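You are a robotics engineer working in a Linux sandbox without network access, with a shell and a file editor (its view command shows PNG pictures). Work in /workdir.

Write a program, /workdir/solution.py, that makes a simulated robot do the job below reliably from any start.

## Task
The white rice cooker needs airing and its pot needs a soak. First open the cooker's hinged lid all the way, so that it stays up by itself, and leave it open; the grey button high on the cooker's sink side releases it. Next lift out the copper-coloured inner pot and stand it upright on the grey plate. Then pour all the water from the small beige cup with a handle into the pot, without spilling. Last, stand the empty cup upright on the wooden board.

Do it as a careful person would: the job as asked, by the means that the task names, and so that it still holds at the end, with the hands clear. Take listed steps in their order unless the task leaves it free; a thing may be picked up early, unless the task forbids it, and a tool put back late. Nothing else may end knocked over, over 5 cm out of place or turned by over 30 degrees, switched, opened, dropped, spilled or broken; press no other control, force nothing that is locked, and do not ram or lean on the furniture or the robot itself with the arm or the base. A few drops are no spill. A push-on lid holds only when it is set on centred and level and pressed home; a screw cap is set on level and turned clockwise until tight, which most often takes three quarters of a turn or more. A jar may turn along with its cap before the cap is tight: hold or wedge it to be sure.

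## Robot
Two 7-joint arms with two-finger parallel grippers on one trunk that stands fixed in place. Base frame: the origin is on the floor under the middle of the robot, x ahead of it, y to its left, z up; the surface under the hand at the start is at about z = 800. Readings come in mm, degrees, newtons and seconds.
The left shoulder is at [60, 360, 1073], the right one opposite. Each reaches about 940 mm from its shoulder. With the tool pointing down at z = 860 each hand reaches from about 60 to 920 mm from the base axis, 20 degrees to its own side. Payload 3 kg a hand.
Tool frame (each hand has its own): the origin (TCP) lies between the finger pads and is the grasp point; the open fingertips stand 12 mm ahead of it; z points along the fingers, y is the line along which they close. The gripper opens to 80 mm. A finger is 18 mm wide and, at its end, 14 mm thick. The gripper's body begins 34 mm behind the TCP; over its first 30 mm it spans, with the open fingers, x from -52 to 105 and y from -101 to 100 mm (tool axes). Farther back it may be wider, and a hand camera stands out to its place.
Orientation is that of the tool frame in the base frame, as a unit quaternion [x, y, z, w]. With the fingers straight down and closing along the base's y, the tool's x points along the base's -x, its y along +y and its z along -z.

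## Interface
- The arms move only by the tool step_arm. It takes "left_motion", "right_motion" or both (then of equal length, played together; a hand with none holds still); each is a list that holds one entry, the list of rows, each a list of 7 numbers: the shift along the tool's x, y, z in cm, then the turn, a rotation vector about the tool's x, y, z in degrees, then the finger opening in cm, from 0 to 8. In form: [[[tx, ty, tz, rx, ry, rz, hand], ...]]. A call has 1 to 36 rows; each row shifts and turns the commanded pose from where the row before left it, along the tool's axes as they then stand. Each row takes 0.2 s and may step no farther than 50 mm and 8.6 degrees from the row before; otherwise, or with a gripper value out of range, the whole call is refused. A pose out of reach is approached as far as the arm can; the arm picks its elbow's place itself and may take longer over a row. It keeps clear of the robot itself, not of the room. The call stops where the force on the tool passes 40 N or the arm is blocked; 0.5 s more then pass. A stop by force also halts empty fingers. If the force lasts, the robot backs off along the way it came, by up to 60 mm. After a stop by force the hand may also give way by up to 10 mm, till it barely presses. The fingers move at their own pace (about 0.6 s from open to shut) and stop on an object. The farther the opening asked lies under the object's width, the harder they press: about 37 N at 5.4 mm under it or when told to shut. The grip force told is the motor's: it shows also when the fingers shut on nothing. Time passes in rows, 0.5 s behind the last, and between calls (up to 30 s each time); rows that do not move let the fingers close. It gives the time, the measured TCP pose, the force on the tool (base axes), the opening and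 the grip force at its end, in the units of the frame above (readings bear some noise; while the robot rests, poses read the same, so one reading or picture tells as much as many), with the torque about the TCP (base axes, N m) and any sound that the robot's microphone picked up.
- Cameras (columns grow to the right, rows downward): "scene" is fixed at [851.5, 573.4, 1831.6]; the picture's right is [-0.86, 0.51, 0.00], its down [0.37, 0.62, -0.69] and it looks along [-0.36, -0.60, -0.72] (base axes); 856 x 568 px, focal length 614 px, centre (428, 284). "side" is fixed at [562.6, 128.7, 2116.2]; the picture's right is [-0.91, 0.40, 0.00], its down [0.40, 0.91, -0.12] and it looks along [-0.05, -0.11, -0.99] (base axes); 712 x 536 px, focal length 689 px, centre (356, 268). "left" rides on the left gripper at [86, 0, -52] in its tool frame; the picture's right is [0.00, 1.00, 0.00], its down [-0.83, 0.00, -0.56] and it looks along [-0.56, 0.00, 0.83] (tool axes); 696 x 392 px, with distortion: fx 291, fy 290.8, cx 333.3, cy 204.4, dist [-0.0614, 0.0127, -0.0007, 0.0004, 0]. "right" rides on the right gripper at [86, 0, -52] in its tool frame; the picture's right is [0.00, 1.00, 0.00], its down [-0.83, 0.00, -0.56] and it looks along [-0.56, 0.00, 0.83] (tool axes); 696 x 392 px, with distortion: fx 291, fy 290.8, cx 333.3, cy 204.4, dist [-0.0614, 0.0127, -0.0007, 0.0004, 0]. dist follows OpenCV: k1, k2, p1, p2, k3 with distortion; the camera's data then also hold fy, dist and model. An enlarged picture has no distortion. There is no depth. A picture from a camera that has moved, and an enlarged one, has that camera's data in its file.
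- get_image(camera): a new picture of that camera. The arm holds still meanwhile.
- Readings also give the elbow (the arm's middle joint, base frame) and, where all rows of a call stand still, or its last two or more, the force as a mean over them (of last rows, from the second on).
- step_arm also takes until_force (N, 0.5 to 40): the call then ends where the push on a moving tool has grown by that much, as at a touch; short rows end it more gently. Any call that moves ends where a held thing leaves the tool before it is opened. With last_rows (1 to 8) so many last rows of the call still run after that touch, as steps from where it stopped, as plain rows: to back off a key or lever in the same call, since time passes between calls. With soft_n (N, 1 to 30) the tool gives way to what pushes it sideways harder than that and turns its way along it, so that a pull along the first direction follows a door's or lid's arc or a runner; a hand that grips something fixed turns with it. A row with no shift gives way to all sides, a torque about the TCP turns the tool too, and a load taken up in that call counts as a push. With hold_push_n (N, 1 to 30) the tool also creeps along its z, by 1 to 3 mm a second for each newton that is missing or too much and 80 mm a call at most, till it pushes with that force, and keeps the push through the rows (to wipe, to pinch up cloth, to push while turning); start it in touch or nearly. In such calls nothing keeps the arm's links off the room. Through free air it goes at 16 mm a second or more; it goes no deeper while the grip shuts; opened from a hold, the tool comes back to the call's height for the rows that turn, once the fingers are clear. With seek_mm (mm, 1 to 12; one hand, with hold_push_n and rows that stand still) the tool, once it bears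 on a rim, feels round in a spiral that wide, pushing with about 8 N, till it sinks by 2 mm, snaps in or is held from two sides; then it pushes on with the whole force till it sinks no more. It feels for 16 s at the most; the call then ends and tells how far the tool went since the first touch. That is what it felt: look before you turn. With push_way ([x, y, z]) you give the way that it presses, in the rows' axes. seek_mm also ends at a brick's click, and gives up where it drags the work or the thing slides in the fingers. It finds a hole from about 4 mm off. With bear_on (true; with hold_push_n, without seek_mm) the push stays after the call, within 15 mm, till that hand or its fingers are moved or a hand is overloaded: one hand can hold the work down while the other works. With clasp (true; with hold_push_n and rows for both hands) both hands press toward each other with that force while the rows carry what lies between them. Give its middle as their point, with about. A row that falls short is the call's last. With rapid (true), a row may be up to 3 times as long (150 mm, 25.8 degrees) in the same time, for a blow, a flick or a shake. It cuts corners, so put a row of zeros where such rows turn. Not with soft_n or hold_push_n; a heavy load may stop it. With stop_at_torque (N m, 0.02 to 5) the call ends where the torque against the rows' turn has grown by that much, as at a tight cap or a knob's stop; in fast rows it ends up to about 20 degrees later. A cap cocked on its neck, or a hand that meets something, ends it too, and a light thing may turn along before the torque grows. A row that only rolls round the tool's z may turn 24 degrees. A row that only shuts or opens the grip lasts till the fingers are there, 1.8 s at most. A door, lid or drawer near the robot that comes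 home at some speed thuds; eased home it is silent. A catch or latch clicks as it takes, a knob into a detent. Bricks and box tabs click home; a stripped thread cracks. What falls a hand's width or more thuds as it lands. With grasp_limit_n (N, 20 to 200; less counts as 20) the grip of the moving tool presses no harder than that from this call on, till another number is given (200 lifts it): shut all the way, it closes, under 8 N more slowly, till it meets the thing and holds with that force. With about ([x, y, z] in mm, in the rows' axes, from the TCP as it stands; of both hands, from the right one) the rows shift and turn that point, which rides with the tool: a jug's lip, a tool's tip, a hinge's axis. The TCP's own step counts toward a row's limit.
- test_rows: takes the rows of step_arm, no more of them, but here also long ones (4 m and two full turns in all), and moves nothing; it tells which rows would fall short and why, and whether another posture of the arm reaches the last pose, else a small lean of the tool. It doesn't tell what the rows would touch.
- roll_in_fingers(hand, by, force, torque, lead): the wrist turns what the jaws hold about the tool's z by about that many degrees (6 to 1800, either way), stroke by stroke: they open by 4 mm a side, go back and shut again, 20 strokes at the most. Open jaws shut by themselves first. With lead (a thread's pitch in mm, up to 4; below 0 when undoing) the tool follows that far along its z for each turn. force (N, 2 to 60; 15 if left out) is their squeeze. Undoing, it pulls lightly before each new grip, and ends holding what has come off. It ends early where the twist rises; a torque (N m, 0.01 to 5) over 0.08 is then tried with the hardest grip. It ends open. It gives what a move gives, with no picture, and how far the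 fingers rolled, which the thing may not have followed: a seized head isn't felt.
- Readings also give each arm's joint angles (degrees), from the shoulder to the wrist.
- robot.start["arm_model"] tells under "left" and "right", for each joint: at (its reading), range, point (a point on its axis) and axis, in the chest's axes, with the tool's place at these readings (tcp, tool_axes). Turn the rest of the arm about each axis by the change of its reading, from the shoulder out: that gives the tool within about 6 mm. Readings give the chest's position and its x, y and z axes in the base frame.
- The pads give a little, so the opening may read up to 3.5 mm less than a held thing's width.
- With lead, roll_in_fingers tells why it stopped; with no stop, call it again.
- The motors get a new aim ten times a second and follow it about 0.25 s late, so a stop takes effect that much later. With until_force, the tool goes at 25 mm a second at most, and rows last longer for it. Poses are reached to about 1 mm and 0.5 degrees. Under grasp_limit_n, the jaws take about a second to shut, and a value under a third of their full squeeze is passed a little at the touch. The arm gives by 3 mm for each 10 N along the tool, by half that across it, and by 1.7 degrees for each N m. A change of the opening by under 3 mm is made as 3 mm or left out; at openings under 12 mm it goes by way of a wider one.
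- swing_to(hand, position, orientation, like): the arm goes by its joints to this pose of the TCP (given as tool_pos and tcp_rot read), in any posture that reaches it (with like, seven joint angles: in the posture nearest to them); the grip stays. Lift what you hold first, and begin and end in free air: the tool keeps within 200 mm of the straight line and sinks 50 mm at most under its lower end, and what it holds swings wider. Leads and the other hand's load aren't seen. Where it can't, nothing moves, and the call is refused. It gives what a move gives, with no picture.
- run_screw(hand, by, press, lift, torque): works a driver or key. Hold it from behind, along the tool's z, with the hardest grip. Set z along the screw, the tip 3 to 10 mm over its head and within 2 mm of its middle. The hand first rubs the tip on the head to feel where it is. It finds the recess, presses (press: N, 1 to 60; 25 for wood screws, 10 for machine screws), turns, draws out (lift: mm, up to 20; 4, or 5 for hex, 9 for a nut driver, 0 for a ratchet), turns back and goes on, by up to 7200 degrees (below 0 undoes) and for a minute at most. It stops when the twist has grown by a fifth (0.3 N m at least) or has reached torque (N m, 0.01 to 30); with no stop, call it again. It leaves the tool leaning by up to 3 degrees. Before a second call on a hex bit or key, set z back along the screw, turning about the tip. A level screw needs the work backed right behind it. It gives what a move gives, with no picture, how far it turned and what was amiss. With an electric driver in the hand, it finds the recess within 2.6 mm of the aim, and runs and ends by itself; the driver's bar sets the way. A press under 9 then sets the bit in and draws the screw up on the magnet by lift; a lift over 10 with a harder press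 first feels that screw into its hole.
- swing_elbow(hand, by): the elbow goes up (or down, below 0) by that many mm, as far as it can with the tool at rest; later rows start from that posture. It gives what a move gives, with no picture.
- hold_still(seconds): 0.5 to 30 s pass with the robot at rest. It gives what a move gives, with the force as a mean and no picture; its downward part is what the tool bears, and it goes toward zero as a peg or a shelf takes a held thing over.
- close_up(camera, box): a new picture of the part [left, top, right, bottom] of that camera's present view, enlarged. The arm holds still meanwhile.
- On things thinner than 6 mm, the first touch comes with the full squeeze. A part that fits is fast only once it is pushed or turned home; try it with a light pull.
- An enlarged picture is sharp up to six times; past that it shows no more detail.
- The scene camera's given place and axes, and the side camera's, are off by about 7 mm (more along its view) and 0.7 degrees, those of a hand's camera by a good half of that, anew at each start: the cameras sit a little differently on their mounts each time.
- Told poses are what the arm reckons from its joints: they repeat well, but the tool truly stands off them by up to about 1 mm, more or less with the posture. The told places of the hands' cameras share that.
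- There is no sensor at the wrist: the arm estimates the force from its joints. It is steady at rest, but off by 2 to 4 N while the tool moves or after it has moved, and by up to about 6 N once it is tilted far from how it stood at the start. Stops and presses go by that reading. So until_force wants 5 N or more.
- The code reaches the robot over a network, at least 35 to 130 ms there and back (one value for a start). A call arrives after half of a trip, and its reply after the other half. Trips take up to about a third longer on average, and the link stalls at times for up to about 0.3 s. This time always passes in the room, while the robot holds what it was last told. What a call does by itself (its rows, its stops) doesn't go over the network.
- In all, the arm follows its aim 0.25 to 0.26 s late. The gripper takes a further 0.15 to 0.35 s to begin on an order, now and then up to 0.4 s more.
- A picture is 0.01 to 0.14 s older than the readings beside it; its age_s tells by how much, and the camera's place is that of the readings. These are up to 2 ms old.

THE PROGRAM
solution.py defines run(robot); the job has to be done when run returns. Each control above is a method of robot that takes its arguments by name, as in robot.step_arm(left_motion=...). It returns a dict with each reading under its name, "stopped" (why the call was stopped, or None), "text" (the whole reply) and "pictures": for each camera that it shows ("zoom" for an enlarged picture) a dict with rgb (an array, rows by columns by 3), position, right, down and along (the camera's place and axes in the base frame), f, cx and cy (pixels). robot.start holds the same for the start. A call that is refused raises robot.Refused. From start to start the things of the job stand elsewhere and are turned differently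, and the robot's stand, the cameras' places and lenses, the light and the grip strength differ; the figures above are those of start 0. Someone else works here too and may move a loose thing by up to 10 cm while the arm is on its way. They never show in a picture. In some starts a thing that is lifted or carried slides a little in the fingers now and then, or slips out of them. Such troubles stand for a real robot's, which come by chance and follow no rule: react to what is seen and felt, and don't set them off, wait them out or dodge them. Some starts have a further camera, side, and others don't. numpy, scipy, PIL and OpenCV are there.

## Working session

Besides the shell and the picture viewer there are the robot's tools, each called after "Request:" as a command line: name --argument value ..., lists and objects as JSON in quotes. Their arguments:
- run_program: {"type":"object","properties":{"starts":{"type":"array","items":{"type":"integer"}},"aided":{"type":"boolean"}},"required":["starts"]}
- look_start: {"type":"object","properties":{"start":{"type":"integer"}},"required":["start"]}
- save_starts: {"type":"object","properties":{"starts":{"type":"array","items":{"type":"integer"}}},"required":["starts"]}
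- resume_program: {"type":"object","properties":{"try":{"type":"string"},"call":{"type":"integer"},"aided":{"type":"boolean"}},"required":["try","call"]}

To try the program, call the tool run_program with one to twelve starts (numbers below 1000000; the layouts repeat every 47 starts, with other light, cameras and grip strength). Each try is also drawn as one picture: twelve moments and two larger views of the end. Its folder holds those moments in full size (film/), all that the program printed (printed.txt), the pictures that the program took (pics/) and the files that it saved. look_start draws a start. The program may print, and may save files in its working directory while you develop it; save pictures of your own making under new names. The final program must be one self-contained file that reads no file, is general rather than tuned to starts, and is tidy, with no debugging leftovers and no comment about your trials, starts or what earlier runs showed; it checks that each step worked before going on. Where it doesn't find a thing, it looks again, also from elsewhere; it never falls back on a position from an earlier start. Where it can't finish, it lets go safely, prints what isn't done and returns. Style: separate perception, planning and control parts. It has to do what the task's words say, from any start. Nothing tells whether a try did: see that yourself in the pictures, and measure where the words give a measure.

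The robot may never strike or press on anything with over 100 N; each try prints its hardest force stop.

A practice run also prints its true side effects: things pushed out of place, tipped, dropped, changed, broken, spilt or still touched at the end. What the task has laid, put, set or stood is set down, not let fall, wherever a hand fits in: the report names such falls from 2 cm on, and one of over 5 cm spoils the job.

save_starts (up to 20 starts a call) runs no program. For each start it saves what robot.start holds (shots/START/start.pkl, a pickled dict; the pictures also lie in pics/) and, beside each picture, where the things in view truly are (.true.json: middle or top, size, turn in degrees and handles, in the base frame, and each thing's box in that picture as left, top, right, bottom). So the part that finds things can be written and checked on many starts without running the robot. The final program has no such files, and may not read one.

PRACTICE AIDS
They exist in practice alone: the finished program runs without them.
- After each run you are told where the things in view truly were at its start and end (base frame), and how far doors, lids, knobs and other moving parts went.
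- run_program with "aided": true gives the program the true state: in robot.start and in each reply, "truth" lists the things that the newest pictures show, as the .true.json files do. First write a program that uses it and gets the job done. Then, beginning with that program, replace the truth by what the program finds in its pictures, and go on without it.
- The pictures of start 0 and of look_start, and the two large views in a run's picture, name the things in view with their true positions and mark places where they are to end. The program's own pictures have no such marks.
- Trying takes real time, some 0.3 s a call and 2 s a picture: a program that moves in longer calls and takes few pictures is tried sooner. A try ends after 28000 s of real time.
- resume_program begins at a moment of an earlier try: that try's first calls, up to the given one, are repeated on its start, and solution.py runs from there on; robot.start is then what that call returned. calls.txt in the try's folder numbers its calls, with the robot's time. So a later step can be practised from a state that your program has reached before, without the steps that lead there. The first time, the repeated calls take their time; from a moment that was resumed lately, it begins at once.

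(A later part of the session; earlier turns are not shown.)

```bash
cd /workdir && cat src/d_ctl.py
```

```text
# ======================================================================================
# Control
# ======================================================================================
Pace = namedtuple("Pace", "mm degrees eased")        # mean step of a row
FREE, NEAR = Pace(42, 7.5, False), Pace(16, 4, False)
LOADED, GENTLE = Pace(15, 4.5, True), Pace(5, 2.5, True)
FEELING, CREEPING = Pace(5, 2, False), Pace(1.5, 1, False)
MAX_ROWS = 36


def rows_between(poses, opening):
    rows = []
    for a, b in zip(poses, poses[1:]):
        spin = np.degrees(Rotation.from_matrix(a.R.T @ b.R).as_rotvec())
        rows.append([float(v) for v in (*(a.R.T @ (b.p - a.p) / 10), *spin, opening / 10)])
    return rows


def paced(poses, pace):
    """A path as runs of poses, one run for a call and one step of it for a row."""
    steps = [max(gap / pace.mm, angle / pace.degrees, 1e-3) for gap, angle in map(pose_gap, poses, poses[1:])]
    run = np.concatenate([[0], np.cumsum(steps)])
    places, rotations = stacked(poses)
    blend = Slerp(run, Rotation.from_matrix(rotations))
    calls = int(np.ceil(run[-1] / MAX_ROWS))
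    t = np.linspace(0, 1, max(int(np.ceil(run[-1] / calls)), 4 if pace.eased else 1) + 1)
    if pace.eased:
        t = (1 - np.cos(np.pi * t)) / 2
    for call in range(calls):
        at = np.minimum((call + t) / calls, 1) * run[-1]
        yield list(map(Pose, np.column_stack([np.interp(at, run, axis) for axis in places.T]), blend(at).as_matrix()))


class Arm:
    """One arm with its gripper and camera."""

    def __init__(self, robot, side, readings):
        self.robot, self.side, self.readings = robot, side, readings
        self.model = ArmModel(robot.start, side)
        self.opening = min(self.width, 80.0)
        self.held = None
        self.lens = None

    @property
    def pose(self):
        return Pose(np.array(self.readings[self.side + "_tool_pos"], float),
                    Rotation.from_quat(self.readings[self.side + "_tcp_rot"]).as_matrix())

    @property
    def joints(self):
        return np.radians(self.readings[self.side + "_joint angles"])

    @property
    def width(self):
        return self.readings[self.side + "_gripper_width"]

    def _step(self, rows, **options):
        self.readings.update(self.robot.step_arm(**{self.side + "_motion": [rows]}, **options))
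        stopped = self.readings["stopped"]
        if self.held and ("left the tool" in (stopped or "") or self.width < self.held.least_width):
            name, self.held = self.held.name, None
            raise Slipped(f"the {name} slipped out of the {self.side} hand")
        return stopped

    def _play(self, poses, pace, **options):
        for run in paced([self.pose, *poses], pace):
            stopped = self._step(rows_between(run, self.opening), **options)
            if stopped:
                return stopped
        return None

    def reaches(self, poses):
        rows = rows_between([self.pose, *poses], self.opening)
        return "every row is in reach" in self.robot.test_rows(**{self.side + "_motion": [rows]})["text"]

    def first_reachable(self, options, path=lambda option: option):
        for option in options[:8]:
            if self.reaches(path(option)):
                return option
        raise Trouble(f"the {self.side} arm has no way to where it is needed")

    def follow(self, poses, pace):
        stopped = self._play(poses, pace)
        gap, angle = pose_gap(self.pose, poses[-1])
        if stopped or gap > 12 or angle > 5:
            raise Trouble(f"the {self.side} hand did not get where it was sent ({stopped or 'out of reach'})")

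    def move(self, pose, pace=NEAR):
        self.follow([pose], pace)

    def shift(self, by, pace=NEAR):
        self.move(shifted(self.pose, by), pace)

    def feel(self, pose, pace=CREEPING, force=6):
        """Go toward a pose; tell whether a touch ended the move."""
        return bool(self._play([pose], pace, until_force=force))

    def set_fingers(self, opening):
        self.held, self.opening = None, opening
        self._step([[0, 0, 0, 0, 0, 0, opening / 10]] * 2)

    def grasp(self, hold):
        self.set_fingers(0)
        if not hold.least_width <= self.width <= hold.most_width:
            raise Trouble(f"the {self.side} hand has no proper hold of the {hold.name}")
        self.held = hold

    def wait(self, seconds):
        self._step([[0, 0, 0, 0, 0, 0, self.opening / 10]] * round(seconds / 0.2))

    def look(self):
        picture = self.robot.get_image(camera=self.side)["pictures"][self.side]
        return View(picture, self.lens)


Hold = namedtuple("Hold", "name least_width most_width")
RIM_PINCH, FLANGE_PINCH, WALL_GRIP = Hold("pot", 7, 16), Hold("pot", 1.5, 11), Hold("pot", 0.8, 6)
CUP_GRIP = Hold("cup", 56, 72)

POT_CARRY_Z, CUP_CARRY_Z = 1015.0, 1035.0        # heights of their rims
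CUP_HOVER = 85.0
WORK_MIDDLE, WORK_REACH = np.array([430.0, 0.0, COUNTER_Z]), (290, 620)


class Job:
    """The steps of the job, and what is known about the things."""

    def __init__(self, robot):
        self.robot = robot
        readings = dict(robot.start)
        self.left, self.right = Arm(robot, "left", readings), Arm(robot, "right", readings)
        self.cooker = self.plate = self.pot = self.cup = self.board = None
        self.lid_open = False

    # ---- moving and looking ----------------------------------------------------------
    def planner(self, arm, ignore=()):
        other = self.right if arm is self.left else self.left
        cylinders = [(0, 0, 40, 2000)]
        clutter = (650, 0, 1100)
        if self.cooker:
            cylinders += cooker_cylinders(self.cooker, self.lid_open)
            clutter = (self.cooker.centre[0] - 75, self.cooker.centre[1] - 150, 1100)
        if self.plate is not None:
            cylinders.append((*self.plate[:2], PLATE_R, PLATE_Z))
        if self.pot and "pot" not in ignore:
            cylinders.append((*self.pot.rim[:2], POT_R + 2, self.pot.rim[2] + 2))
        if self.cup and "cup" not in ignore:
            cylinders.append((*self.cup.rim[:2], HANDLE_R, self.cup.rim[2]))
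        return Planner(arm.model, arm.joints, arm.pose, Room(cylinders, clutter, arm_balls(other.model, other.joints)))

    def travel(self, arm, goal):
        gap, angle = pose_gap(arm.pose, goal)
        if gap > 4 or angle > 2:
            arm.follow(arm.first_reachable(self.planner(arm).routes(goal)), FREE)

    def park(self, arm):
        self.travel(arm, survey_pose(arm.side))

    def look_at(self, arm, target, distance, bearings, elevations, find):
        """What find sees of a target, from up to three different places."""
        tried = []
        for pose in self.planner(arm).looks(target, distance, bearings, elevations):
            if all(np.linalg.norm(pose.p - other) > 0.3 * distance for other in tried):
                tried.append(pose.p)
                try:
                    self.travel(arm, pose)
                except Trouble:
                    continue
                found = find(arm.look())
                if found is not None or len(tried) >= 3:
                    return found
        return None

    def look_down_at(self, arm, target, distance, find):
        return self.look_at(arm, target, distance, range(0, 360, 45), (85, 72, 60), find)

    def search(self, name, find, *arms):
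        """Look over the counter from above; failing that, look at its parts from nearer by."""
        for arm in arms:
            self.park(arm)
            found = find(arm.look())
            if found is not None:
                return found
        for arm in arms:
            for y in (100, 350) if arm is self.left else (-100, -400):
                found = self.look_down_at(arm, WORK_MIDDLE + [0, y, 0], 450, find)
                if found is not None:
                    return found
        raise Trouble(f"the {name} is not to be seen")

    def survey(self):
        """Calibrate the hand cameras, and find the cooker and the things that stand on the counter."""
        for arm in (self.left, self.right):
            arm.lens = calibrate(View(self.robot.start["pictures"][arm.side]), arm.width)
            self.cooker = self.cooker or find_cooker(View(self.robot.start["pictures"][arm.side], arm.lens))
        for arm in (self.right, self.left):
            if arm.lens is None:
                self.park(arm)
                arm.lens = calibrate(arm.look(), arm.width)
        self.cup = self.search("cup", lambda view: find_cup(view, WORK_MIDDLE + CUP_HEIGHT * UP, WORK_REACH),
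                               self.right, self.left)

    # ---- the lid ---------------------------------------------------------------------
    def open_lid(self):
        left = self.left
        if self.cooker is None:
            self.cooker = self.look_at(left, np.array([780.0, 80.0, 1000.0]), 520, (150, 170, 190), (50, 40),
                                       find_cooker)
        if self.cooker is None:
            raise Trouble("the cooker is not to be seen")
        left.set_fingers(0)
        self.travel(left, front_view_pose(self.cooker))
        for gap in (45, 8):
            self.cooker = find_front(left.look(), self.cooker)
            if self.cooker is None:
                left.shift(-60 * left.pose.R[:, 2] + 100 * UP)
                raise Trouble("the cooker's button is not to be seen")
            left.move(button_pose(self.cooker, gap))
        left.feel(button_pose(self.cooker, -BUTTON_TRAVEL - 1), force=9)
        left.follow([button_pose(self.cooker, 50), front_view_pose(self.cooker)], NEAR)
        self.travel(self.right, self.watch_pose())
        angle = find_lid_angle(self.right.look(), self.cooker)
        if angle is None or angle < LID_OPEN - 5:
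            raise Trouble("the lid is not fully open")
        self.lid_open = True

    # ---- the pot ---------------------------------------------------------------------
    def watch_pose(self):
        """Beside the cooker, where the right hand sees pot and lid and is ready to help."""
        return flange_pose(Pot(at_height(self.cooker.centre, SEATED_RIM_Z), UP), self.cooker.front + 109, 215, 115)

    def lift_pot(self):
        """Take the pot by its wall and lift it clear of the cooker.

        In the cooker only the edge of its flange can be pinched. So the left hand raises the pot by
        that, and the right hand holds it for a moment while the left takes a firm grip lower down.
        """
        left, right = self.left, self.right
        left_side, right_side = self.cooker.front + 38, self.cooker.front + 109
        self.pot = Pot(at_height(self.cooker.centre, SEATED_RIM_Z), UP)
        left.set_fingers(30)
        right.set_fingers(24)
        self.travel(right, self.watch_pose())
        self.travel(left, rim_pose(self.pot, left_side, 94.5, 120))
        seen = find_resting_pot(left.look(), self.pot.rim, 100)
        if seen is None:
            raise Trouble("the pot is not to be seen in the cooker")
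        self.pot = Pot(at_height(seen.rim, SEATED_RIM_Z), UP)
        self.cooker = self.cooker._replace(centre=at_height(seen.rim, DECK_Z))
        left.follow([rim_pose(self.pot, left_side, 94.5, height) for height in (60, 20)], NEAR)
        left.feel(rim_pose(self.pot, left_side, 94.5, 1))
        left.grasp(RIM_PINCH)
        pinch = self.pot.rim + 94.5 * heading(left_side) - left.pose.p
        left.shift(55 * UP, GENTLE)

        raised = Pot(self.pot.rim + 55 * UP, UP)
        self.pot = find_held_pot(right.look(), raised, left.pose.p + pinch)
        if self.pot is None:
            raise Trouble("the pot has not come up with the hand")
        right.move(flange_pose(self.pot, right_side, 140, 3))
        right.feel(flange_pose(self.pot, right_side, 103, 1), FEELING)
        right.grasp(FLANGE_PINCH)
        left.set_fingers(30)
        left.feel(Pose(at_height(left.pose.p - 6 * heading(left_side), DECK_Z + FINGERTIP + 4), left.pose.R), FEELING)
        left.grasp(WALL_GRIP)
        right.set_fingers(26)
        back = heading(right_side)
        right.follow([shifted(right.pose, 40 * back), self.watch_pose()], NEAR)

        held_at = left.pose.p + 22 * UP
        self.pot = find_held_pot(right.look(), Pot(held_at - 89 * heading(left_side), UP), held_at)
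        if self.pot is None:
            raise Trouble("the pot is not to be seen in the hand")
        self.steer_pot(at_height(self.cooker.centre, self.pot.rim[2] + 5), GENTLE)
        self.steer_pot(at_height(self.cooker.centre, DECK_Z + POT_HEIGHT + 25), GENTLE)

    def steer_pot(self, rim, pace):
        """Bring the held pot upright, with its rim's middle at that place."""
        self.move_pot([shifted(turned(self.left.pose, self.pot.rim, swing(self.pot.axis, UP)), rim - self.pot.rim)],
                      pace)

    def move_pot(self, poses, pace):
        before = self.left.pose
        self.left.follow(poses, pace)
        after = self.left.pose
        spin = after.R @ before.R.T
        self.pot = Pot(after.p + spin @ (self.pot.rim - before.p), spin @ self.pot.axis)

    def stand_pot(self):
        left, right = self.left, self.right
        right.set_fingers(80)
        self.plate = self.search("plate", lambda view: find_plate(view, WORK_MIDDLE, WORK_REACH), right)
        for _ in range(4):
            paths = plan_pot_carry(self.planner(left, ["pot"]), self.pot, self.cooker, self.plate, POT_CARRY_Z)
            if level_distance(self.pot.rim, self.plate) > 30:
                self.move_pot(left.first_reachable(paths), LOADED)
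            seen = self.look_at(right, self.plate + 70 * UP, 430, range(-130, -50, 15), (33, 40), self.see_pot_over_plate)
            if seen is None:
                raise Trouble("the plate is not to be seen under the pot")
            self.pot, self.plate = seen
            if level_distance(self.pot.rim, self.plate) < 30:
                break
        self.steer_pot(at_height(self.plate, STANDING_RIM_Z + 16), GENTLE)
        if not left.feel(shifted(left.pose, -32 * UP)):
            raise Trouble("the pot did not meet the plate")
        left.set_fingers(34)
        left.shift(70 * UP, FEELING)
        self.park(left)
        self.pot = find_resting_pot(right.look(), at_height(self.plate, STANDING_RIM_Z), 40)
        if self.pot is None:
            raise Trouble("the pot is not to be seen on the plate")

    def see_pot_over_plate(self, view):
        pot = find_held_pot(view, self.pot, self.left.pose.p + 22 * UP)
        plate = find_plate(view, self.plate, 130)
        return None if pot is None or plate is None else (pot, plate)

    # ---- the cup ---------------------------------------------------------------------
    def take_cup(self):
        right = self.right
        right.set_fingers(80)
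        near = self.cup.rim

        def with_handle(view):
            cup = find_cup(view, near, 130)
            return cup if cup and cup.handle is not None else None

        self.cup = self.look_down_at(right, near, 260, with_handle)
        if self.cup is None:
            raise Trouble("the cup is not to be seen")
        yaw = plan_cup_grasps(self.planner(right, ["cup"]), self.cup, CUP_HOVER)[0]
        self.travel(right, cup_pose(self.cup.rim + CUP_HOVER * UP, yaw))
        seen = find_cup(right.look(), self.cup.rim, 12)
        if seen is None or level_distance(seen.rim, self.cup.rim) > 8:
            raise Trouble("the cup has moved")
        self.cup = self.cup._replace(rim=seen.rim)
        right.move(cup_pose(seen.rim + 40 * UP, yaw))
        if right.feel(cup_pose(seen.rim, yaw), FEELING):
            right.shift(60 * UP)
            raise Trouble("the fingers met the cup")
        right.grasp(CUP_GRIP)
        self.handle = self.cup.handle - yaw
        right.shift(30 * UP, GENTLE)

    def pour(self):
        right = self.right
        pours = plan_pours(self.planner(right, ["cup"]), self.pot, self.handle, CUP_CARRY_Z)
        pour = right.first_reachable(pours, lambda option: option.carry + option.tipping)
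        right.follow(pour.carry, LOADED)
        self.pot = find_resting_pot(self.left.look(), self.pot.rim, 120) or self.pot
        poses = tipping(self.pot, pour.offset, pour.yaw, pour.toward, self.handle)
        right.move(poses[0], GENTLE)
        right.follow(poses[1:], Pace(8, 3.2, False))
        right.wait(2.0)
        right.follow(poses[-2::-1], Pace(16, 6, False))
        right.move(pour.carry[-1], LOADED)

    def stand_cup(self):
        right = self.right
        self.board = self.search("board", lambda view: find_board(view, WORK_MIDDLE, (400, 700)), self.left)
        right.follow(right.first_reachable(plan_cup_carry(self.planner(right, ["cup"]), self.board.centre, CUP_CARRY_Z)),
                     LOADED)
        _, yaw = cup_in_hand(right.pose)
        rim = self.board.centre + CUP_HEIGHT * UP
        right.move(cup_pose(rim + 50 * UP, yaw), LOADED)
        right.look()
        find_board(self.left.look(), self.board.centre, 260)
        right.move(cup_pose(rim + 14 * UP, yaw), GENTLE)
        if not right.feel(cup_pose(rim - 10 * UP, yaw)):
            raise Trouble("the cup did not meet the board")
        right.set_fingers(80)
        right.shift(70 * UP, FEELING)
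        self.cup = Cup(rim, None)

        def cup_and_water(view):
            cup = find_cup(view, rim, 60)
            return cup and (cup, holds_water(view, cup))

        self.cup, water = self.look_down_at(right, rim, 260, cup_and_water)
        self.park(right)


def run(robot):
    job = Job(robot)
    for step in (job.survey, job.open_lid, job.lift_pot, job.stand_pot, job.take_cup, job.pour, job.stand_cup):
        step()
```

```bash
cd /workdir && cat dev/dbg.py dev/dv.py dev/t7.py dev/hist.py
```

```text
# ---------------------------------------------------------------- dev only
import pickle as _pk, time as _tm, traceback as _tb
np.set_printoptions(precision=1, suppress=True, linewidth=220)
_FALLBACK = True
_log = open('log.txt', 'w', buffering=1)
_print = print
def print(*a):
    _print(*a, file=_log)
    if a and str(a[0]).startswith(('!!', 'Not done', 'Done', 'Trouble')): _print(*a)
_S = {'truth': {}, 'n': 0, 'pic': None, 'depth': 0}
def _fmt(v):
    if isinstance(v, tuple): return '(' + ' '.join(_fmt(x) for x in v) + ')'
    if isinstance(v, np.ndarray): return str(np.round(v, 3).tolist()) if np.abs(v).max() <= 1.001 else str(np.round(v, 1).tolist())
    if isinstance(v, float): return '%.1f' % v
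    return str(v)
def _tr(name):
    t = _S['truth'].get(name)
    if not t: return '-'
    c = np.array(t['centre'])
    if name == 'cup': c = c - 15 * heading(t['yaw'])
    return '%s yaw %s tilt %s now %s' % (_fmt(c), t.get('yaw'), t.get('tilt'), t.get('now'))
class _Robot:
    def __init__(s, r): s._r = r; s.start = r.start; s.Refused = r.Refused; s._note(r.start)
    def _note(s, rep):
        for t in rep.get('truth', []) or []: _S['truth'][t['name']] = t
    def __getattr__(s, k):
        f = getattr(s._r, k)
        def g(**kw):
            rep = f(**kw); s._note(rep)
            if k == 'test_rows' and 'every row' not in rep['text']: print('    TEST', rep['text'][:200].replace('\n', ' '))
            if k == 'step_arm':
                side = 'left' if 'left_motion' in kw else 'right'
                heard = [l for l in rep['text'].split('\n') if 'heard' in l]
                print('  %5.1f %s %2d p%s w%.1f F%s q%s %s %s' % (rep['time'], side[0], len(kw[side + '_motion'][0]), np.array(rep[side + '_tool_pos']), rep[side + '_gripper_width'],
                      np.round(rep[side + '_wrist_force']).astype(int), np.round(rep[side + '_joint angles']).astype(int), (rep['stopped'] or '')[:75], heard or ''))
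                if rep[side + '_grip_force'] > 10 and rep[side + '_gripper_width'] > .5 and _S['truth']:
                    print('          held', _tr('cup' if rep[side + '_gripper_width'] > 40 else 'inner pot'))
            return rep
        return g
_vi = View.__init__
def _vinit(s, picture, lens=None):
    _vi(s, picture, lens); s.picture = picture; s.lens = lens
View.__init__ = _vinit
def _wrap(name, what):
    f = globals()[name]
    def g(view, *a):
        _S['depth'] += 1; t = _tm.time()
        try: r = f(view, *a)
        finally: _S['depth'] -= 1
        _S['n'] += 1
        print('SEE %d %s -> %s | true %s (%.1fs)' % (_S['n'], name, _fmt(r) if name != 'calibrate' else (r and r.shift), _tr(what), _tm.time() - t))
        pl = lambda v: (type(v).__name__, tuple(v)) if hasattr(v, '_fields') else v
        _pk.dump(dict(name=name, picture=view.picture, lens=view.lens and tuple(view.lens), args=[pl(x) for x in a], result=pl(r), truth=dict(_S['truth'])), open('see_%02d_%s.pkl' % (_S['n'], name), 'wb'))
        t = _S['truth'].get(what)
        if t and _FALLBACK:
            c = np.array(t['centre']); good = None; got = None
            if name == 'find_plate': good = at_height(c, PLATE_Z); got = r
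            if name == 'find_cup': good = Cup(at_height(c - 15 * heading(t['yaw']), c[2] + 34), t['yaw']); got = r and r.rim
            if name == 'find_board': good = Board(at_height(c, BOARD_Z), t['yaw']); got = r and r.centre
            if name == 'find_resting_pot': good = Pot(at_height(c, c[2] + 60), UP); got = r and r.rim
            if good is not None:
                gp = good if name == 'find_plate' else good[0]
                px = view.project(gp)
                inview = np.isfinite(px).all() and (px > 10).all() and (px < view.size - 10).all() and (np.abs(gp - a[0])[:2] <= np.array(a[1]) + 5).all()
                if got is not None and level_distance(got, gp) > 15: print('   BAD WRONG'); r = good if inview else None
                elif got is None and inview: print('   BAD MISSED'); r = good
            if name == 'find_lid_angle' and (r is None or abs(r - t['now']) > 5): print('   BAD WRONG'); r = t['now']
            if name == 'find_held_pot' and r is None: print('   BAD MISSED'); r = a[0]
        return r
    globals()[name] = g
for _n, _w in dict(calibrate='', find_cooker='rice cooker lid', find_front='rice cooker lid', find_lid_angle='rice cooker lid', find_resting_pot='inner pot', find_held_pot='inner pot',
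                   find_plate='side plate', find_cup='cup', find_board='wooden board', holds_water='cup', find_held_cup='cup', board_under='wooden board', pot_is_wet='inner pot').items():
    if _n in globals(): _wrap(_n, _w)
def _wrapm(name):
    f = getattr(Job, name)
    def g(s, *a, **k):
        print('==', name)
        try: return f(s, *a, **k)
        except Trouble as e: print('!! TROUBLE in', name, e); raise
    setattr(Job, name, g)
for _n in [n for n in vars(Job) if not n.startswith('_') and n not in ('planner', 'travel', 'park', 'watch_pose', 'move_pot', 'look_at', 'look_down_at', 'steer_pot', 'see_pot_over_plate') and callable(getattr(Job, n))]: _wrapm(_n)
_run = run
def run(robot):
    try: _run(_Robot(robot))
    except Trouble: pass
    except Exception: _tb.print_exc(file=__import__('sys').stdout)
import sys,pickle,time,json,glob,os
exec(open('/workdir/src/a_head.py').read()+open('/workdir/src/b_see.py').read())
sys.path.insert(0,'/workdir/dev'); import mont,cam
np.set_printoptions(precision=2,suppress=True,linewidth=200)
def mklens(pic,w=80):
    return calibrate(View(pic),w)
def shot(s):
    d=pickle.load(open(f'/workdir/shots/{s}/start.pkl','rb')); th={}
    for f in glob.glob(f'/workdir/shots/{s}/pics/*.true.json'):
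        for t in json.load(open(f))['things']: th[t['name']]=t
    return d,th
def draw(pic,v,*outs,k=2):
    im=cv2.resize(np.ascontiguousarray(pic['rgb'][:,:,::-1]),None,fx=k,fy=k,interpolation=cv2.INTER_CUBIC)
    for o,col in zip(outs,[(0,0,255),(0,255,0),(255,0,255),(255,255,0),(0,255,255)]*5):
        for u in v.project(o.points if hasattr(o,'points') else o):
            if np.isfinite(u).all() and np.abs(u).max()<3000: cv2.circle(im,tuple(np.round((u*k+(k-1)/2)*16).astype(int)),22,col,-1,cv2.LINE_AA,4)
    return im

NT=dict(Cooker=Cooker,Pot=Pot,Cup=Cup,Board=lambda *a:a[0])
def unp(x): return NT[x[0]](*x[1]) if isinstance(x,tuple) and len(x)==2 and isinstance(x[0],str) else x
def loadsee(f):
    d=pickle.load(open(f,'rb')); d['args']=[unp(a) for a in d['args']]; d['result']=unp(d['result']); d['f']=f.replace('runs/','').replace('.pkl','').replace('/see','').replace('start','s')
    d['view']=View(d['picture'],d['lens'] and Lens(*d['lens'])); return d
def sees(name,pat='runs/0*'):
    for f in sorted(glob.glob(f'{pat}/see_*_{name}.pkl')): yield loadsee(f)
def tcup(d):
    t=d['truth']['cup']; c=np.array(t['centre']); return at_height(c-15*heading(t['yaw']),c[2]+34)
def crop(d,p,r,size=200,label=True):
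    u=d['view'].project(p); im=np.ascontiguousarray(d['picture']['rgb'][:,:,::-1])
    c=cv2.resize(cv2.getRectSubPix(im,(2*r,2*r),tuple(map(float,np.nan_to_num(u)))),(size,size),interpolation=cv2.INTER_CUBIC)
    if label: cv2.putText(c,d['f'][:11],(2,12),0,0.45,(0,0,255),1)
    return c
exec(open('/workdir/dev/dv.py').read())
def dbg():
    r=str(np.round(np.hstack([np.ravel(x) for x in DBG]),2).tolist()) if DBG else ''; DBG.clear(); return r
def area(d):
    cx=d['truth']['rice cooker lid']['pivot'][0]-20; return np.array([(170+cx-125)/2,0,800]),((cx-125-170)/2,680)
w=sys.argv[1]; pat=sys.argv[2] if len(sys.argv)>2 else 'runs/02*'
if 'l' in w:
    for d in sees('find_lid_angle',pat): print(find_lid_angle(d['view'],d['args'][0]),dbg(),end=' ')
    print()
if 'c' in w:
    for d in sees('find_cup',pat):
        a=d['args']; 
        if np.ndim(a[1]): m,r=area(d); a=[m+68*UP,r]
        t=time.time(); c=find_cup(d['view'],*a); 
        print(d['f'][4:11],c and (c.rim-tcup(d))[:2].round(0),c and c.handle is not None and wrap(c.handle-d['truth']['cup']['yaw']),dbg(),end='\n' if np.ndim(a[1])==0 and a[1]==60 else '|')
if 's' in w:
    for d in sees('find_resting_pot',pat):
        a=d['args']
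        if a[0][2]>980: print(d['f'][4:11],find_seated_pot(d['view'],Cooker(a[0],99),100) is not None,dbg(),end=' ')
        elif a[1]==40:
            c=find_plate_under(d['view'],d['result']); print(c is not None and (c-d['truth']['side plate']['centre'])[:2].round(0),(d['result'].rim-d['truth']['inner pot']['centre']).round(0),dbg())
if 'p' in w:
    for d in sees('find_plate',pat):
        a=d['args']
        if np.ndim(a[1]): a=area(d)
        c=find_plate(d['view'],*a); print(d['f'][4:11],c is not None and (c-d['truth']['side plate']['centre'])[:2].round(0),dbg(),end='|' if np.ndim(a[1]) else '\n')
if 'b' in w:
    for d in sees('find_plate',pat):
        if not np.ndim(d['args'][1]): continue
        tb=np.array(d['truth']['wooden board']['centre'])
        t=time.time(); c=find_board(d['view'],*area(d),[]); print(d['f'][4:11],c is not None and (c-tb)[:2].round(0),dbg(),'%.1fs'%(time.time()-t),end='|')
        r='runs/'+d['f'].split('_')[0]+'_start'+d['f'].split('_')[1][1:]
        f=sorted(glob.glob(r+'/pics/*right.png'))
        if len(f)>=12:
            pic=json.load(open(f[-2][:-4]+'.json')); pic['rgb']=cv2.imread(f[-2])[:,:,::-1]
            v=View(pic,Lens(*d['lens']))
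            cup=v.place+v.axes@(CAMERA_AXES.T@(np.array([10,0,20.])-CAMERA_PLACE))
            for off in ([0,0,0],[60,-50,0]):
                c=find_board(v,tb+off,120,[(*cup,50)]); print(c is not None and (c-tb)[:2].round(0),dbg(),end='|')
        print()
import pickle,glob,sys,re
import numpy as np
for d in sys.argv[1:]:
    last={};out=[]
    for f in sorted(glob.glob(d+'/see_*.pkl')):
        t=pickle.load(open(f,'rb'))['truth']
        for k in ('cup','side plate','wooden board','rice cooker'):
            if k in t:
                c=np.array(t[k]['centre'])
                if k in last and np.linalg.norm(c-last[k])>6 and abs(c[2]-last[k][2])<3 and c[2]<900 and not(k=='cup' and c[2]>840): out.append((f.split('see_')[1][:-4],k,last[k].tolist(),c.tolist()))
                last[k]=c
    print(d,out)
```

```bash
cd /workdir && ls runs && ls runs/023*19 && cat runs/023*19/log.txt | cut -c1-200 | head -150
```

```text
002_start1
003_start1
004_start1
005_start1
006_start1
007_start1
008_start1
009_start1
010_start1
011_start1
012_start1
013_start1
014_start1
015_start1
016_start1
017_start1
018_start1
019_start1
020_start1
021_start0
021_start2
021_start3
021_start4
021_start5
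021_start6
022_start10
022_start11
022_start12
022_start3
022_start4
022_start7
022_start8
022_start9
023_start13
023_start15
023_start16
023_start18
023_start19
calls.txt
film
film.png
log.txt
pics
printed.txt
see_01_calibrate.pkl
see_02_find_cooker.pkl
see_03_calibrate.pkl
see_04_find_cup.pkl
see_05_find_front.pkl
see_06_find_front.pkl
see_07_find_lid_angle.pkl
see_08_find_resting_pot.pkl
see_09_find_held_pot.pkl
see_10_find_held_pot.pkl
see_11_find_plate.pkl
see_12_find_held_pot.pkl
see_13_find_plate.pkl
see_14_find_resting_pot.pkl
see_15_find_cup.pkl
see_16_find_cup.pkl
see_17_find_resting_pot.pkl
see_18_find_board.pkl
see_19_find_board.pkl
see_20_find_cup.pkl
see_21_holds_water.pkl
solution.py
== survey
SEE 1 calibrate -> [-5.2  1.3  3.7] | true - (1.8s)
SEE 2 find_cooker -> ([813.0, 113.7, 989.0] 96.7) | true [817.0, 110.0, 1016.0] yaw None tilt None now 1.5 (0.5s)
SEE 3 calibrate -> [-0.7  0.5 -6.1] | true - (1.1s)
== search
    3.2 r  5 p[ 451.4 -260.3 1308.3] w79.9 F[-1  0  0] q[ 13  -1  -3  83   8 132  14]  
SEE 4 find_cup -> ([366.0, -244.0, 868.0] 74.0) | true [366.4, -246.3, 834.0] yaw 72.0 tilt 0 now None (0.8s)
== open_lid
    5.6 l  2 p[ 377.9  159.7 1435.2] w0.0 F[2 0 0] q[ 18 -19   9  82   3 116  29]  
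   10.3 l 16 p[ 778.4  410.5 1051.4] w0.0 F[ 2  2 -1] q[-12  44 -12  72  74  97  61]  
SEE 5 find_front -> ([815.9, 111.3, 989.0] 98.8) | true [817.0, 110.0, 1016.0] yaw None tilt None now 1.5 (0.5s)
   13.9 l  9 p[784.3 315.7 964. ] w0.0 F[1 1 1] q[-9 47 -5 81 83 89 52]  
SEE 6 find_front -> ([815.7, 111.2, 989.0] 98.6) | true [817.0, 110.0, 1016.0] yaw None tilt None now 1.5 (1.6s)
   15.7 l  3 p[790.3 278.6 964.9] w0.0 F[0 3 0] q[-5 47 -6 81 86 87 52]  
   18.2 l 10 p[792.5 267.6 965.2] w0.0 F[-1  6  1] q[-4 48 -5 81 86 86 52]  ['heard: click']
   21.0 l 11 p[ 772.1  405.1 1051.1] w0.0 F[1 0 0] q[-11  40 -12  77  74  94  60]  
   26.6 r 15 p[ 625.4   11.  1099.9] w79.9 F[ 0 -1  2] q[-70 -46  99 115 129  18   3]  
SEE 7 find_lid_angle -> 88.0 | true [839.0, -29.0, 1121.0] yaw None tilt None now 86.0 (0.2s)
== lift_pot
   28.2 l  2 p[ 771.6  404.9 1050.8] w30.0 F[1 2 0] q[-11  40 -12  77  74  94  60]  
   29.8 r  2 p[ 625.2   10.7 1100.2] w24.4 F[ 0 -1  2] q[-70 -46  99 115 129  18   3]  
   37.2 l 33 p[ 747.1  176.1 1106.6] w30.0 F[ 2 -1  0] q[  17   30   -3   70    1   79 -119]  
SEE 8 find_resting_pot -> ([816.7, 110.9, 984.4] [0.0, 0.0, 1.0]) | true [817.0, 111.0, 926.0] yaw -91.0 tilt 0 now None (0.4s)
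   39.5 l  7 p[ 748.   175.7 1004.9] w30.0 F[ 1 -1  0] q[  16   33   -2   81    1   66 -119]  
   42.3 l 12 p[748.  175.6 994.1] w30.0 F[ 2 -1  0] q[  16   33   -2   82    1   65 -119] stopped in row 12 (left hand): the force on the tool changed by as much as  
   43.9 l  2 p[748.4 176.  994.3] w11.5 F[ 2 -1  0] q[  16   33   -2   82    1   64 -119]  
          held [814.0, 110.0, 926.0] yaw -93.0 tilt 0 now None
   46.7 l 11 p[ 748.7  175.9 1046.8] w11.5 F[ 2 -4 -6] q[  16   31   -1   78    1   71 -119]  
          held [811.0, 113.0, 972.0] yaw -93.0 tilt 4 now None
SEE 9 find_held_pot -> ([816.8, 109.9, 1032.6] [0.053, -0.058, 0.997]) | true [811.0, 113.0, 972.0] yaw -93.0 tilt 4 now None (0.6s)
   49.1 r  7 p[ 692.6   45.6 1038.7] w24.4 F[ 0 -2  1] q[-86 -58 109 100 135  21   7]  
   51.3 r  8 p[ 725.    61.7 1035.5] w24.4 F[ 0 -2  0] q[-92 -62 112  91 130  20  12]  
   52.7 r  2 p[ 725.3   61.6 1036.2] w7.4 F[2 0 3] q[-92 -62 111  91 132  20  11]  
          held [811.0, 113.0, 973.0] yaw -93.0 tilt 4 now None
   54.3 l  2 p[ 748.5  176.6 1046.7] w30.3 F[ 3 -2  0] q[  16   31   -1   78    1   71 -119]  
   56.7 l  9 p[ 752.5  171.5 1007.1] w30.3 F[ 0 -1  0] q[  16   34   -1   80    1   67 -119]  
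   58.1 l  2 p[ 752.3  171.5 1007.1] w3.0 F[-1 -2 -1] q[  16   34   -1   79    1   67 -119]  
          held [813.0, 109.0, 963.0] yaw -94.0 tilt 6 now None
   59.9 r  2 p[ 725.9   63.4 1034.2] w26.3 F[ 1 -1  1] q[-92 -62 112  91 131  20  12]  
   62.3 r  9 p[ 625.    10.  1102.8] w26.3 F[2 0 0] q[-69 -46  98 115 128  18   4]  
SEE 10 find_held_pot -> ([819.0, 113.1, 1022.0] [0.109, 0.032, 0.994]) | true [813.0, 110.0, 961.0] yaw -94.0 tilt 6 now None (0.6s)
   64.9 l  4 p[ 752.7  170.1 1007.1] w3.0 F[ 1 -2 -2] q[  18   31   -2   86   -3   58 -116]  
          held [818.0, 110.0, 966.0] yaw -94.0 tilt 1 now None
   70.6 l 22 p[ 750.5  170.2 1113.4] w3.0 F[ 1 -3 -6] q[  17   26   -1   77   -3   71 -117]  
          held [817.0, 110.0, 1074.0] yaw -94.0 tilt 2 now None
== stand_pot
   72.4 r  2 p[ 625.3   10.4 1102.5] w79.5 F[ 2 -1  0] q[-69 -46  98 115 128  18   4]  
== search
   77.6 r 22 p[ 451.8 -262.3 1307.8] w79.5 F[0 0 0] q[-19  -2  28  83   8 132  13]  
SEE 11 find_plate -> [369.7, 150.6, 820.0] | true [369.0, 145.0, 810.0] yaw -71.0 tilt 0 now None (1.2s)
   83.8 l 24 p[ 518.1   20.4 1110.6] w3.0 F[ 2 -2 -2] q[ 36   6   2 104  -3  76   9]  
          held [560.0, 99.0, 1072.0] yaw 10.0 tilt 2 now None
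   89.2 l 24 p[455.8 131.5 993.1] w3.0 F[ 2 -3 -4] q[ 33  -8  -4 140   7  51 100]  
          held [368.0, 150.0, 954.0] yaw 116.0 tilt 2 now None
   91.7 r  8 p[ 436.5 -128.6 1074.5] w79.5 F[ 1 -2 -1] q[-16   2  26 125  48  97 -27]  
SEE 12 find_held_pot -> ([371.0, 152.7, 1014.7] [0.026, 0.006, 1.0]) | true [368.0, 150.0, 954.0] yaw 116.0 tilt 2 now None (0.4s)
SEE 13 find_plate -> None | true [369.0, 145.0, 810.0] yaw -71.0 tilt 0 now None (0.3s)
   BAD MISSED
   95.8 l 14 p[454.  123.5 925.8] w3.0 F[ 0  0 -4] q[ 33  -1  -3 144   8  38 100]  
          held [368.0, 143.0, 884.0] yaw 116.0 tilt 1 now None
   98.8 l 22 p[454.5 122.4 913.1] w3.0 F[2 0 0] q[ 33   1  -3 144   9  36  99] stopped in row 12 (left hand): the force on the tool changed by as much as  
          held [368.0, 142.0, 872.0] yaw 116.0 tilt 1 now None
  100.2 l  2 p[454.  122.7 913.2] w34.0 F[ 2 -2  1] q[ 33   1  -3 144   9  36  99]  
  103.5 l 14 p[453.8 123.6 984. ] w34.0 F[ 2 -1 -3] q[ 32  -8  -3 141   7  48 101]  
  107.2 l 14 p[ 452.5  260.6 1307.4] w34.0 F[ 2 -1 -2] q[ 29  -1 -19  83   8 132  14]  
SEE 14 find_resting_pot -> ([367.0, 151.0, 929.9] [0.0, 0.0, 1.0]) | true [368.0, 143.0, 871.0] yaw 116.0 tilt 1 now None (0.3s)
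== take_cup
  108.4 r  2 p[ 436.8 -128.9 1074.3] w79.5 F[ 1 -1 -2] q[-16   2  26 125  48  97 -27]  
  111.0 r  8 p[ 417.1 -243.2 1033.8] w79.5 F[ 0  0 -1] q[-13  -4  28 127   5  94  -3]  
SEE 15 find_cup -> ([364.5, -245.0, 868.0] 70.0) | true [366.4, -246.3, 834.0] yaw 72.0 tilt 0 now None (0.1s)
  117.0 r 25 p[ 365.7 -244.6  941.1] w79.5 F[0 2 0] q[   2   -8   19  147    2   71 -184]  
SEE 16 find_cup -> ([366.0, -247.5, 868.0] 70.0) | true [366.4, -246.3, 834.0] yaw 72.0 tilt 0 now None (0.1s)
  118.3 r  3 p[ 367.5 -246.4  895.9] w79.5 F[0 1 1] q[   1   -2   19  148    0   64 -181]  
  120.5 r  8 p[ 367.9 -247.   857. ] w79.5 F[0 2 0] q[   1    4   19  149   -2   57 -180]  
  122.4 r  2 p[ 367.9 -247.   857.1] w67.3 F[0 1 0] q[   1    4   19  149   -2   57 -180]  
          held [366.1, -247.2, 834.0] yaw 71.0 tilt 0 now None
  124.2 r  6 p[ 368.4 -246.7  886.3] w67.3 F[ 1  1 -3] q[   2   -1   19  148   -1   62 -181]  
          held [367.1, -247.2, 864.0] yaw 71.0 tilt 0 now None
== pour
  132.7 r 36 p[ 390.4  150.7 1024. ] w67.3 F[ 0  0 -3] q[  22   28   34   92    9   82 -127]  
          held [388.2, 150.7, 1001.0] yaw 49.0 tilt 0 now None
SEE 17 find_resting_pot -> ([379.8, 144.7, 929.9] [0.0, 0.0, 1.0]) | true [368.0, 143.0, 871.0] yaw 116.0 tilt 1 now None (0.6s)
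  135.3 r  8 p[401.7 144.9 989. ] w67.3 F[ 0  0 -1] q[  22   31   34   93    7   79 -129]  
          held [399.2, 145.7, 967.0] yaw 49.0 tilt 0 now None
  142.9 r 35 p[362.3 144.6 998.1] w67.0 F[0 0 0] q[ 56  16  21 127 -98  78 -39]  
          held [386.1, 141.6, 1014.0] yaw 106.0 tilt 109 now None
  145.4 r 10 p[362.5 144.6 998.1] w67.0 F[0 0 0] q[ 56  16  21 127 -98  78 -39]  
          held [387.1, 141.6, 1014.0] yaw 106.0 tilt 109 now None
  149.8 r 19 p[402.4 144.6 989.8] w67.0 F[ 1  2 -1] q[  21   31   35   93    7   79 -128]  
          held [400.2, 144.7, 967.0] yaw 49.0 tilt 0 now None
  151.2 r  4 p[ 388.2  150.7 1023.8] w67.0 F[ 2  0 -3] q[  21   28   36   92    8   82 -126]  
          held [386.2, 150.7, 1001.0] yaw 49.0 tilt 0 now None
== stand_cup
== search
SEE 18 find_board -> None | true [612.0, -353.0, 809.0] yaw -91.0 tilt 1 now None (0.0s)
   BAD MISSED
  156.0 r 19 p[ 500.6 -101.9 1023.1] w66.6 F[ 0  0 -2] q[  -2    4   24  122   27   70 -126]  
          held [499.0, -100.0, 1000.0] yaw 4.0 tilt 0 now None
  160.4 r 19 p[ 611.9 -355.1 1023.5] w66.6 F[ 1 -3 -1] q[ -16    6    8  119   32   63 -115]  
          held [612.7, -353.2, 1001.0] yaw -41.0 tilt 0 now None
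  162.6 r  8 p[ 612.1 -355.   918.9] w66.6 F[ 2 -2  1] q[ -15   16    9  123   35   51 -121]  
          held [612.7, -353.2, 896.0] yaw -41.0 tilt 0 now None
SEE 19 find_board -> ([611.9, -337.0, 812.0] 89.2) | true [612.0, -353.0, 809.0] yaw -91.0 tilt 1 now None (0.0s)
   BAD WRONG
  165.0 r  8 p[ 611.8 -355.3  882.2] w66.6 F[ 1 -2  0] q[ -16   20   10  123   38   47 -125]  
          held [612.7, -353.2, 859.0] yaw -41.0 tilt 1 now None
  167.5 r 16 p[ 611.5 -355.1  872.5] w66.6 F[ 1 -3  1] q[ -16   21   10  123   38   46 -125] stopped in row 10 (right hand): the force on the tool changed by as much as 
          held [612.9, -353.0, 850.0] yaw -42.0 tilt 1 now None
  168.9 r  2 p[ 611.5 -355.1  872.5] w79.5 F[ 2 -2  0] q[ -16   21   10  123   38   46 -125]  
  172.3 r 14 p[ 611.6 -354.9  942.2] w79.5 F[ 2 -3 -2] q[ -16   13    9  123   36   54 -120]  
  178.2 r 25 p[ 591.5 -322.7 1049.9] w79.5 F[-1  0  1] q[ -6  -3  18 128 -38  55 -69]  
SEE 20 find_cup -> ([610.5, -352.0, 880.0] 318.0) | true [612.7, -351.2, 850.0] yaw -41.0 tilt 1 now None (0.1s)
SEE 21 holds_water -> False | true [612.7, -351.2, 850.0] yaw -41.0 tilt 1 now None (0.0s)
  182.3 r 15 p[ 451.7 -259.9 1307.7] w79.5 F[ 0  1 -1] q[ -8  -1  18  83   8 132  13]  
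```

View /workdir/start0/pics/000_scene.png

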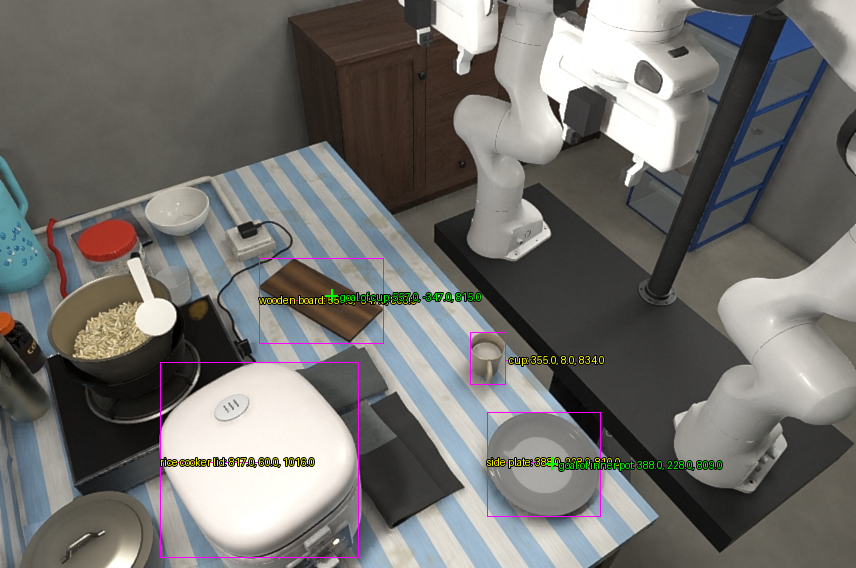

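```bash
cd /workdir && cat dev/mont.py && ls runs/023_start19/pics | tr '\n' ' ' && f=$(ls runs/023_start19/pics/*right.png) && python3 dev/mont.py out/m.png 3 560 $(ls runs/023_start19/pics/*right.png | tail -8) $(ls runs/023_start18/pics/*right.png | tail -2 | head -1)
```

```text
import sys, cv2, numpy as np
def mont(files,out,cols=3,w=640):
    ims=[cv2.imread(f) if isinstance(f,str) else f for f in files]
    ims=[cv2.resize(i,(w,int(i.shape[0]*w/i.shape[1])),interpolation=cv2.INTER_AREA) for i in ims if i is not None]
    h=max(i.shape[0] for i in ims)
    rows=(len(ims)+cols-1)//cols
    M=np.zeros((rows*h,cols*w,3),np.uint8)
    for k,i in enumerate(ims):
        M[(k//cols)*h:(k//cols)*h+i.shape[0],(k%cols)*w:(k%cols+1)*w]=i
    cv2.imwrite(out,M)
if __name__=='__main__':
    mont(sys.argv[4:],sys.argv[1],int(sys.argv[2]),int(sys.argv[3]))
000_left.json 000_left.png 000_right.json 000_right.png 000_scene.json 000_scene.png 000_side.json 000_side.png 003_right.json 003_right.png 008_left.json 008_left.png 011_left.json 011_left.png 019_right.json 019_right.png 025_left.json 025_left.png 031_right.json 031_right.png 043_right.json 043_right.png 051_right.json 051_right.png 059_right.json 059_right.png 068_right.json 068_right.png 073_right.json 073_right.png 077_right.json 077_right.png 086_left.json 086_left.png 094_left.json 094_left.png 100_right.json 100_right.png 101_left.json 101_left.png 110_right.json 110_right.png 
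```

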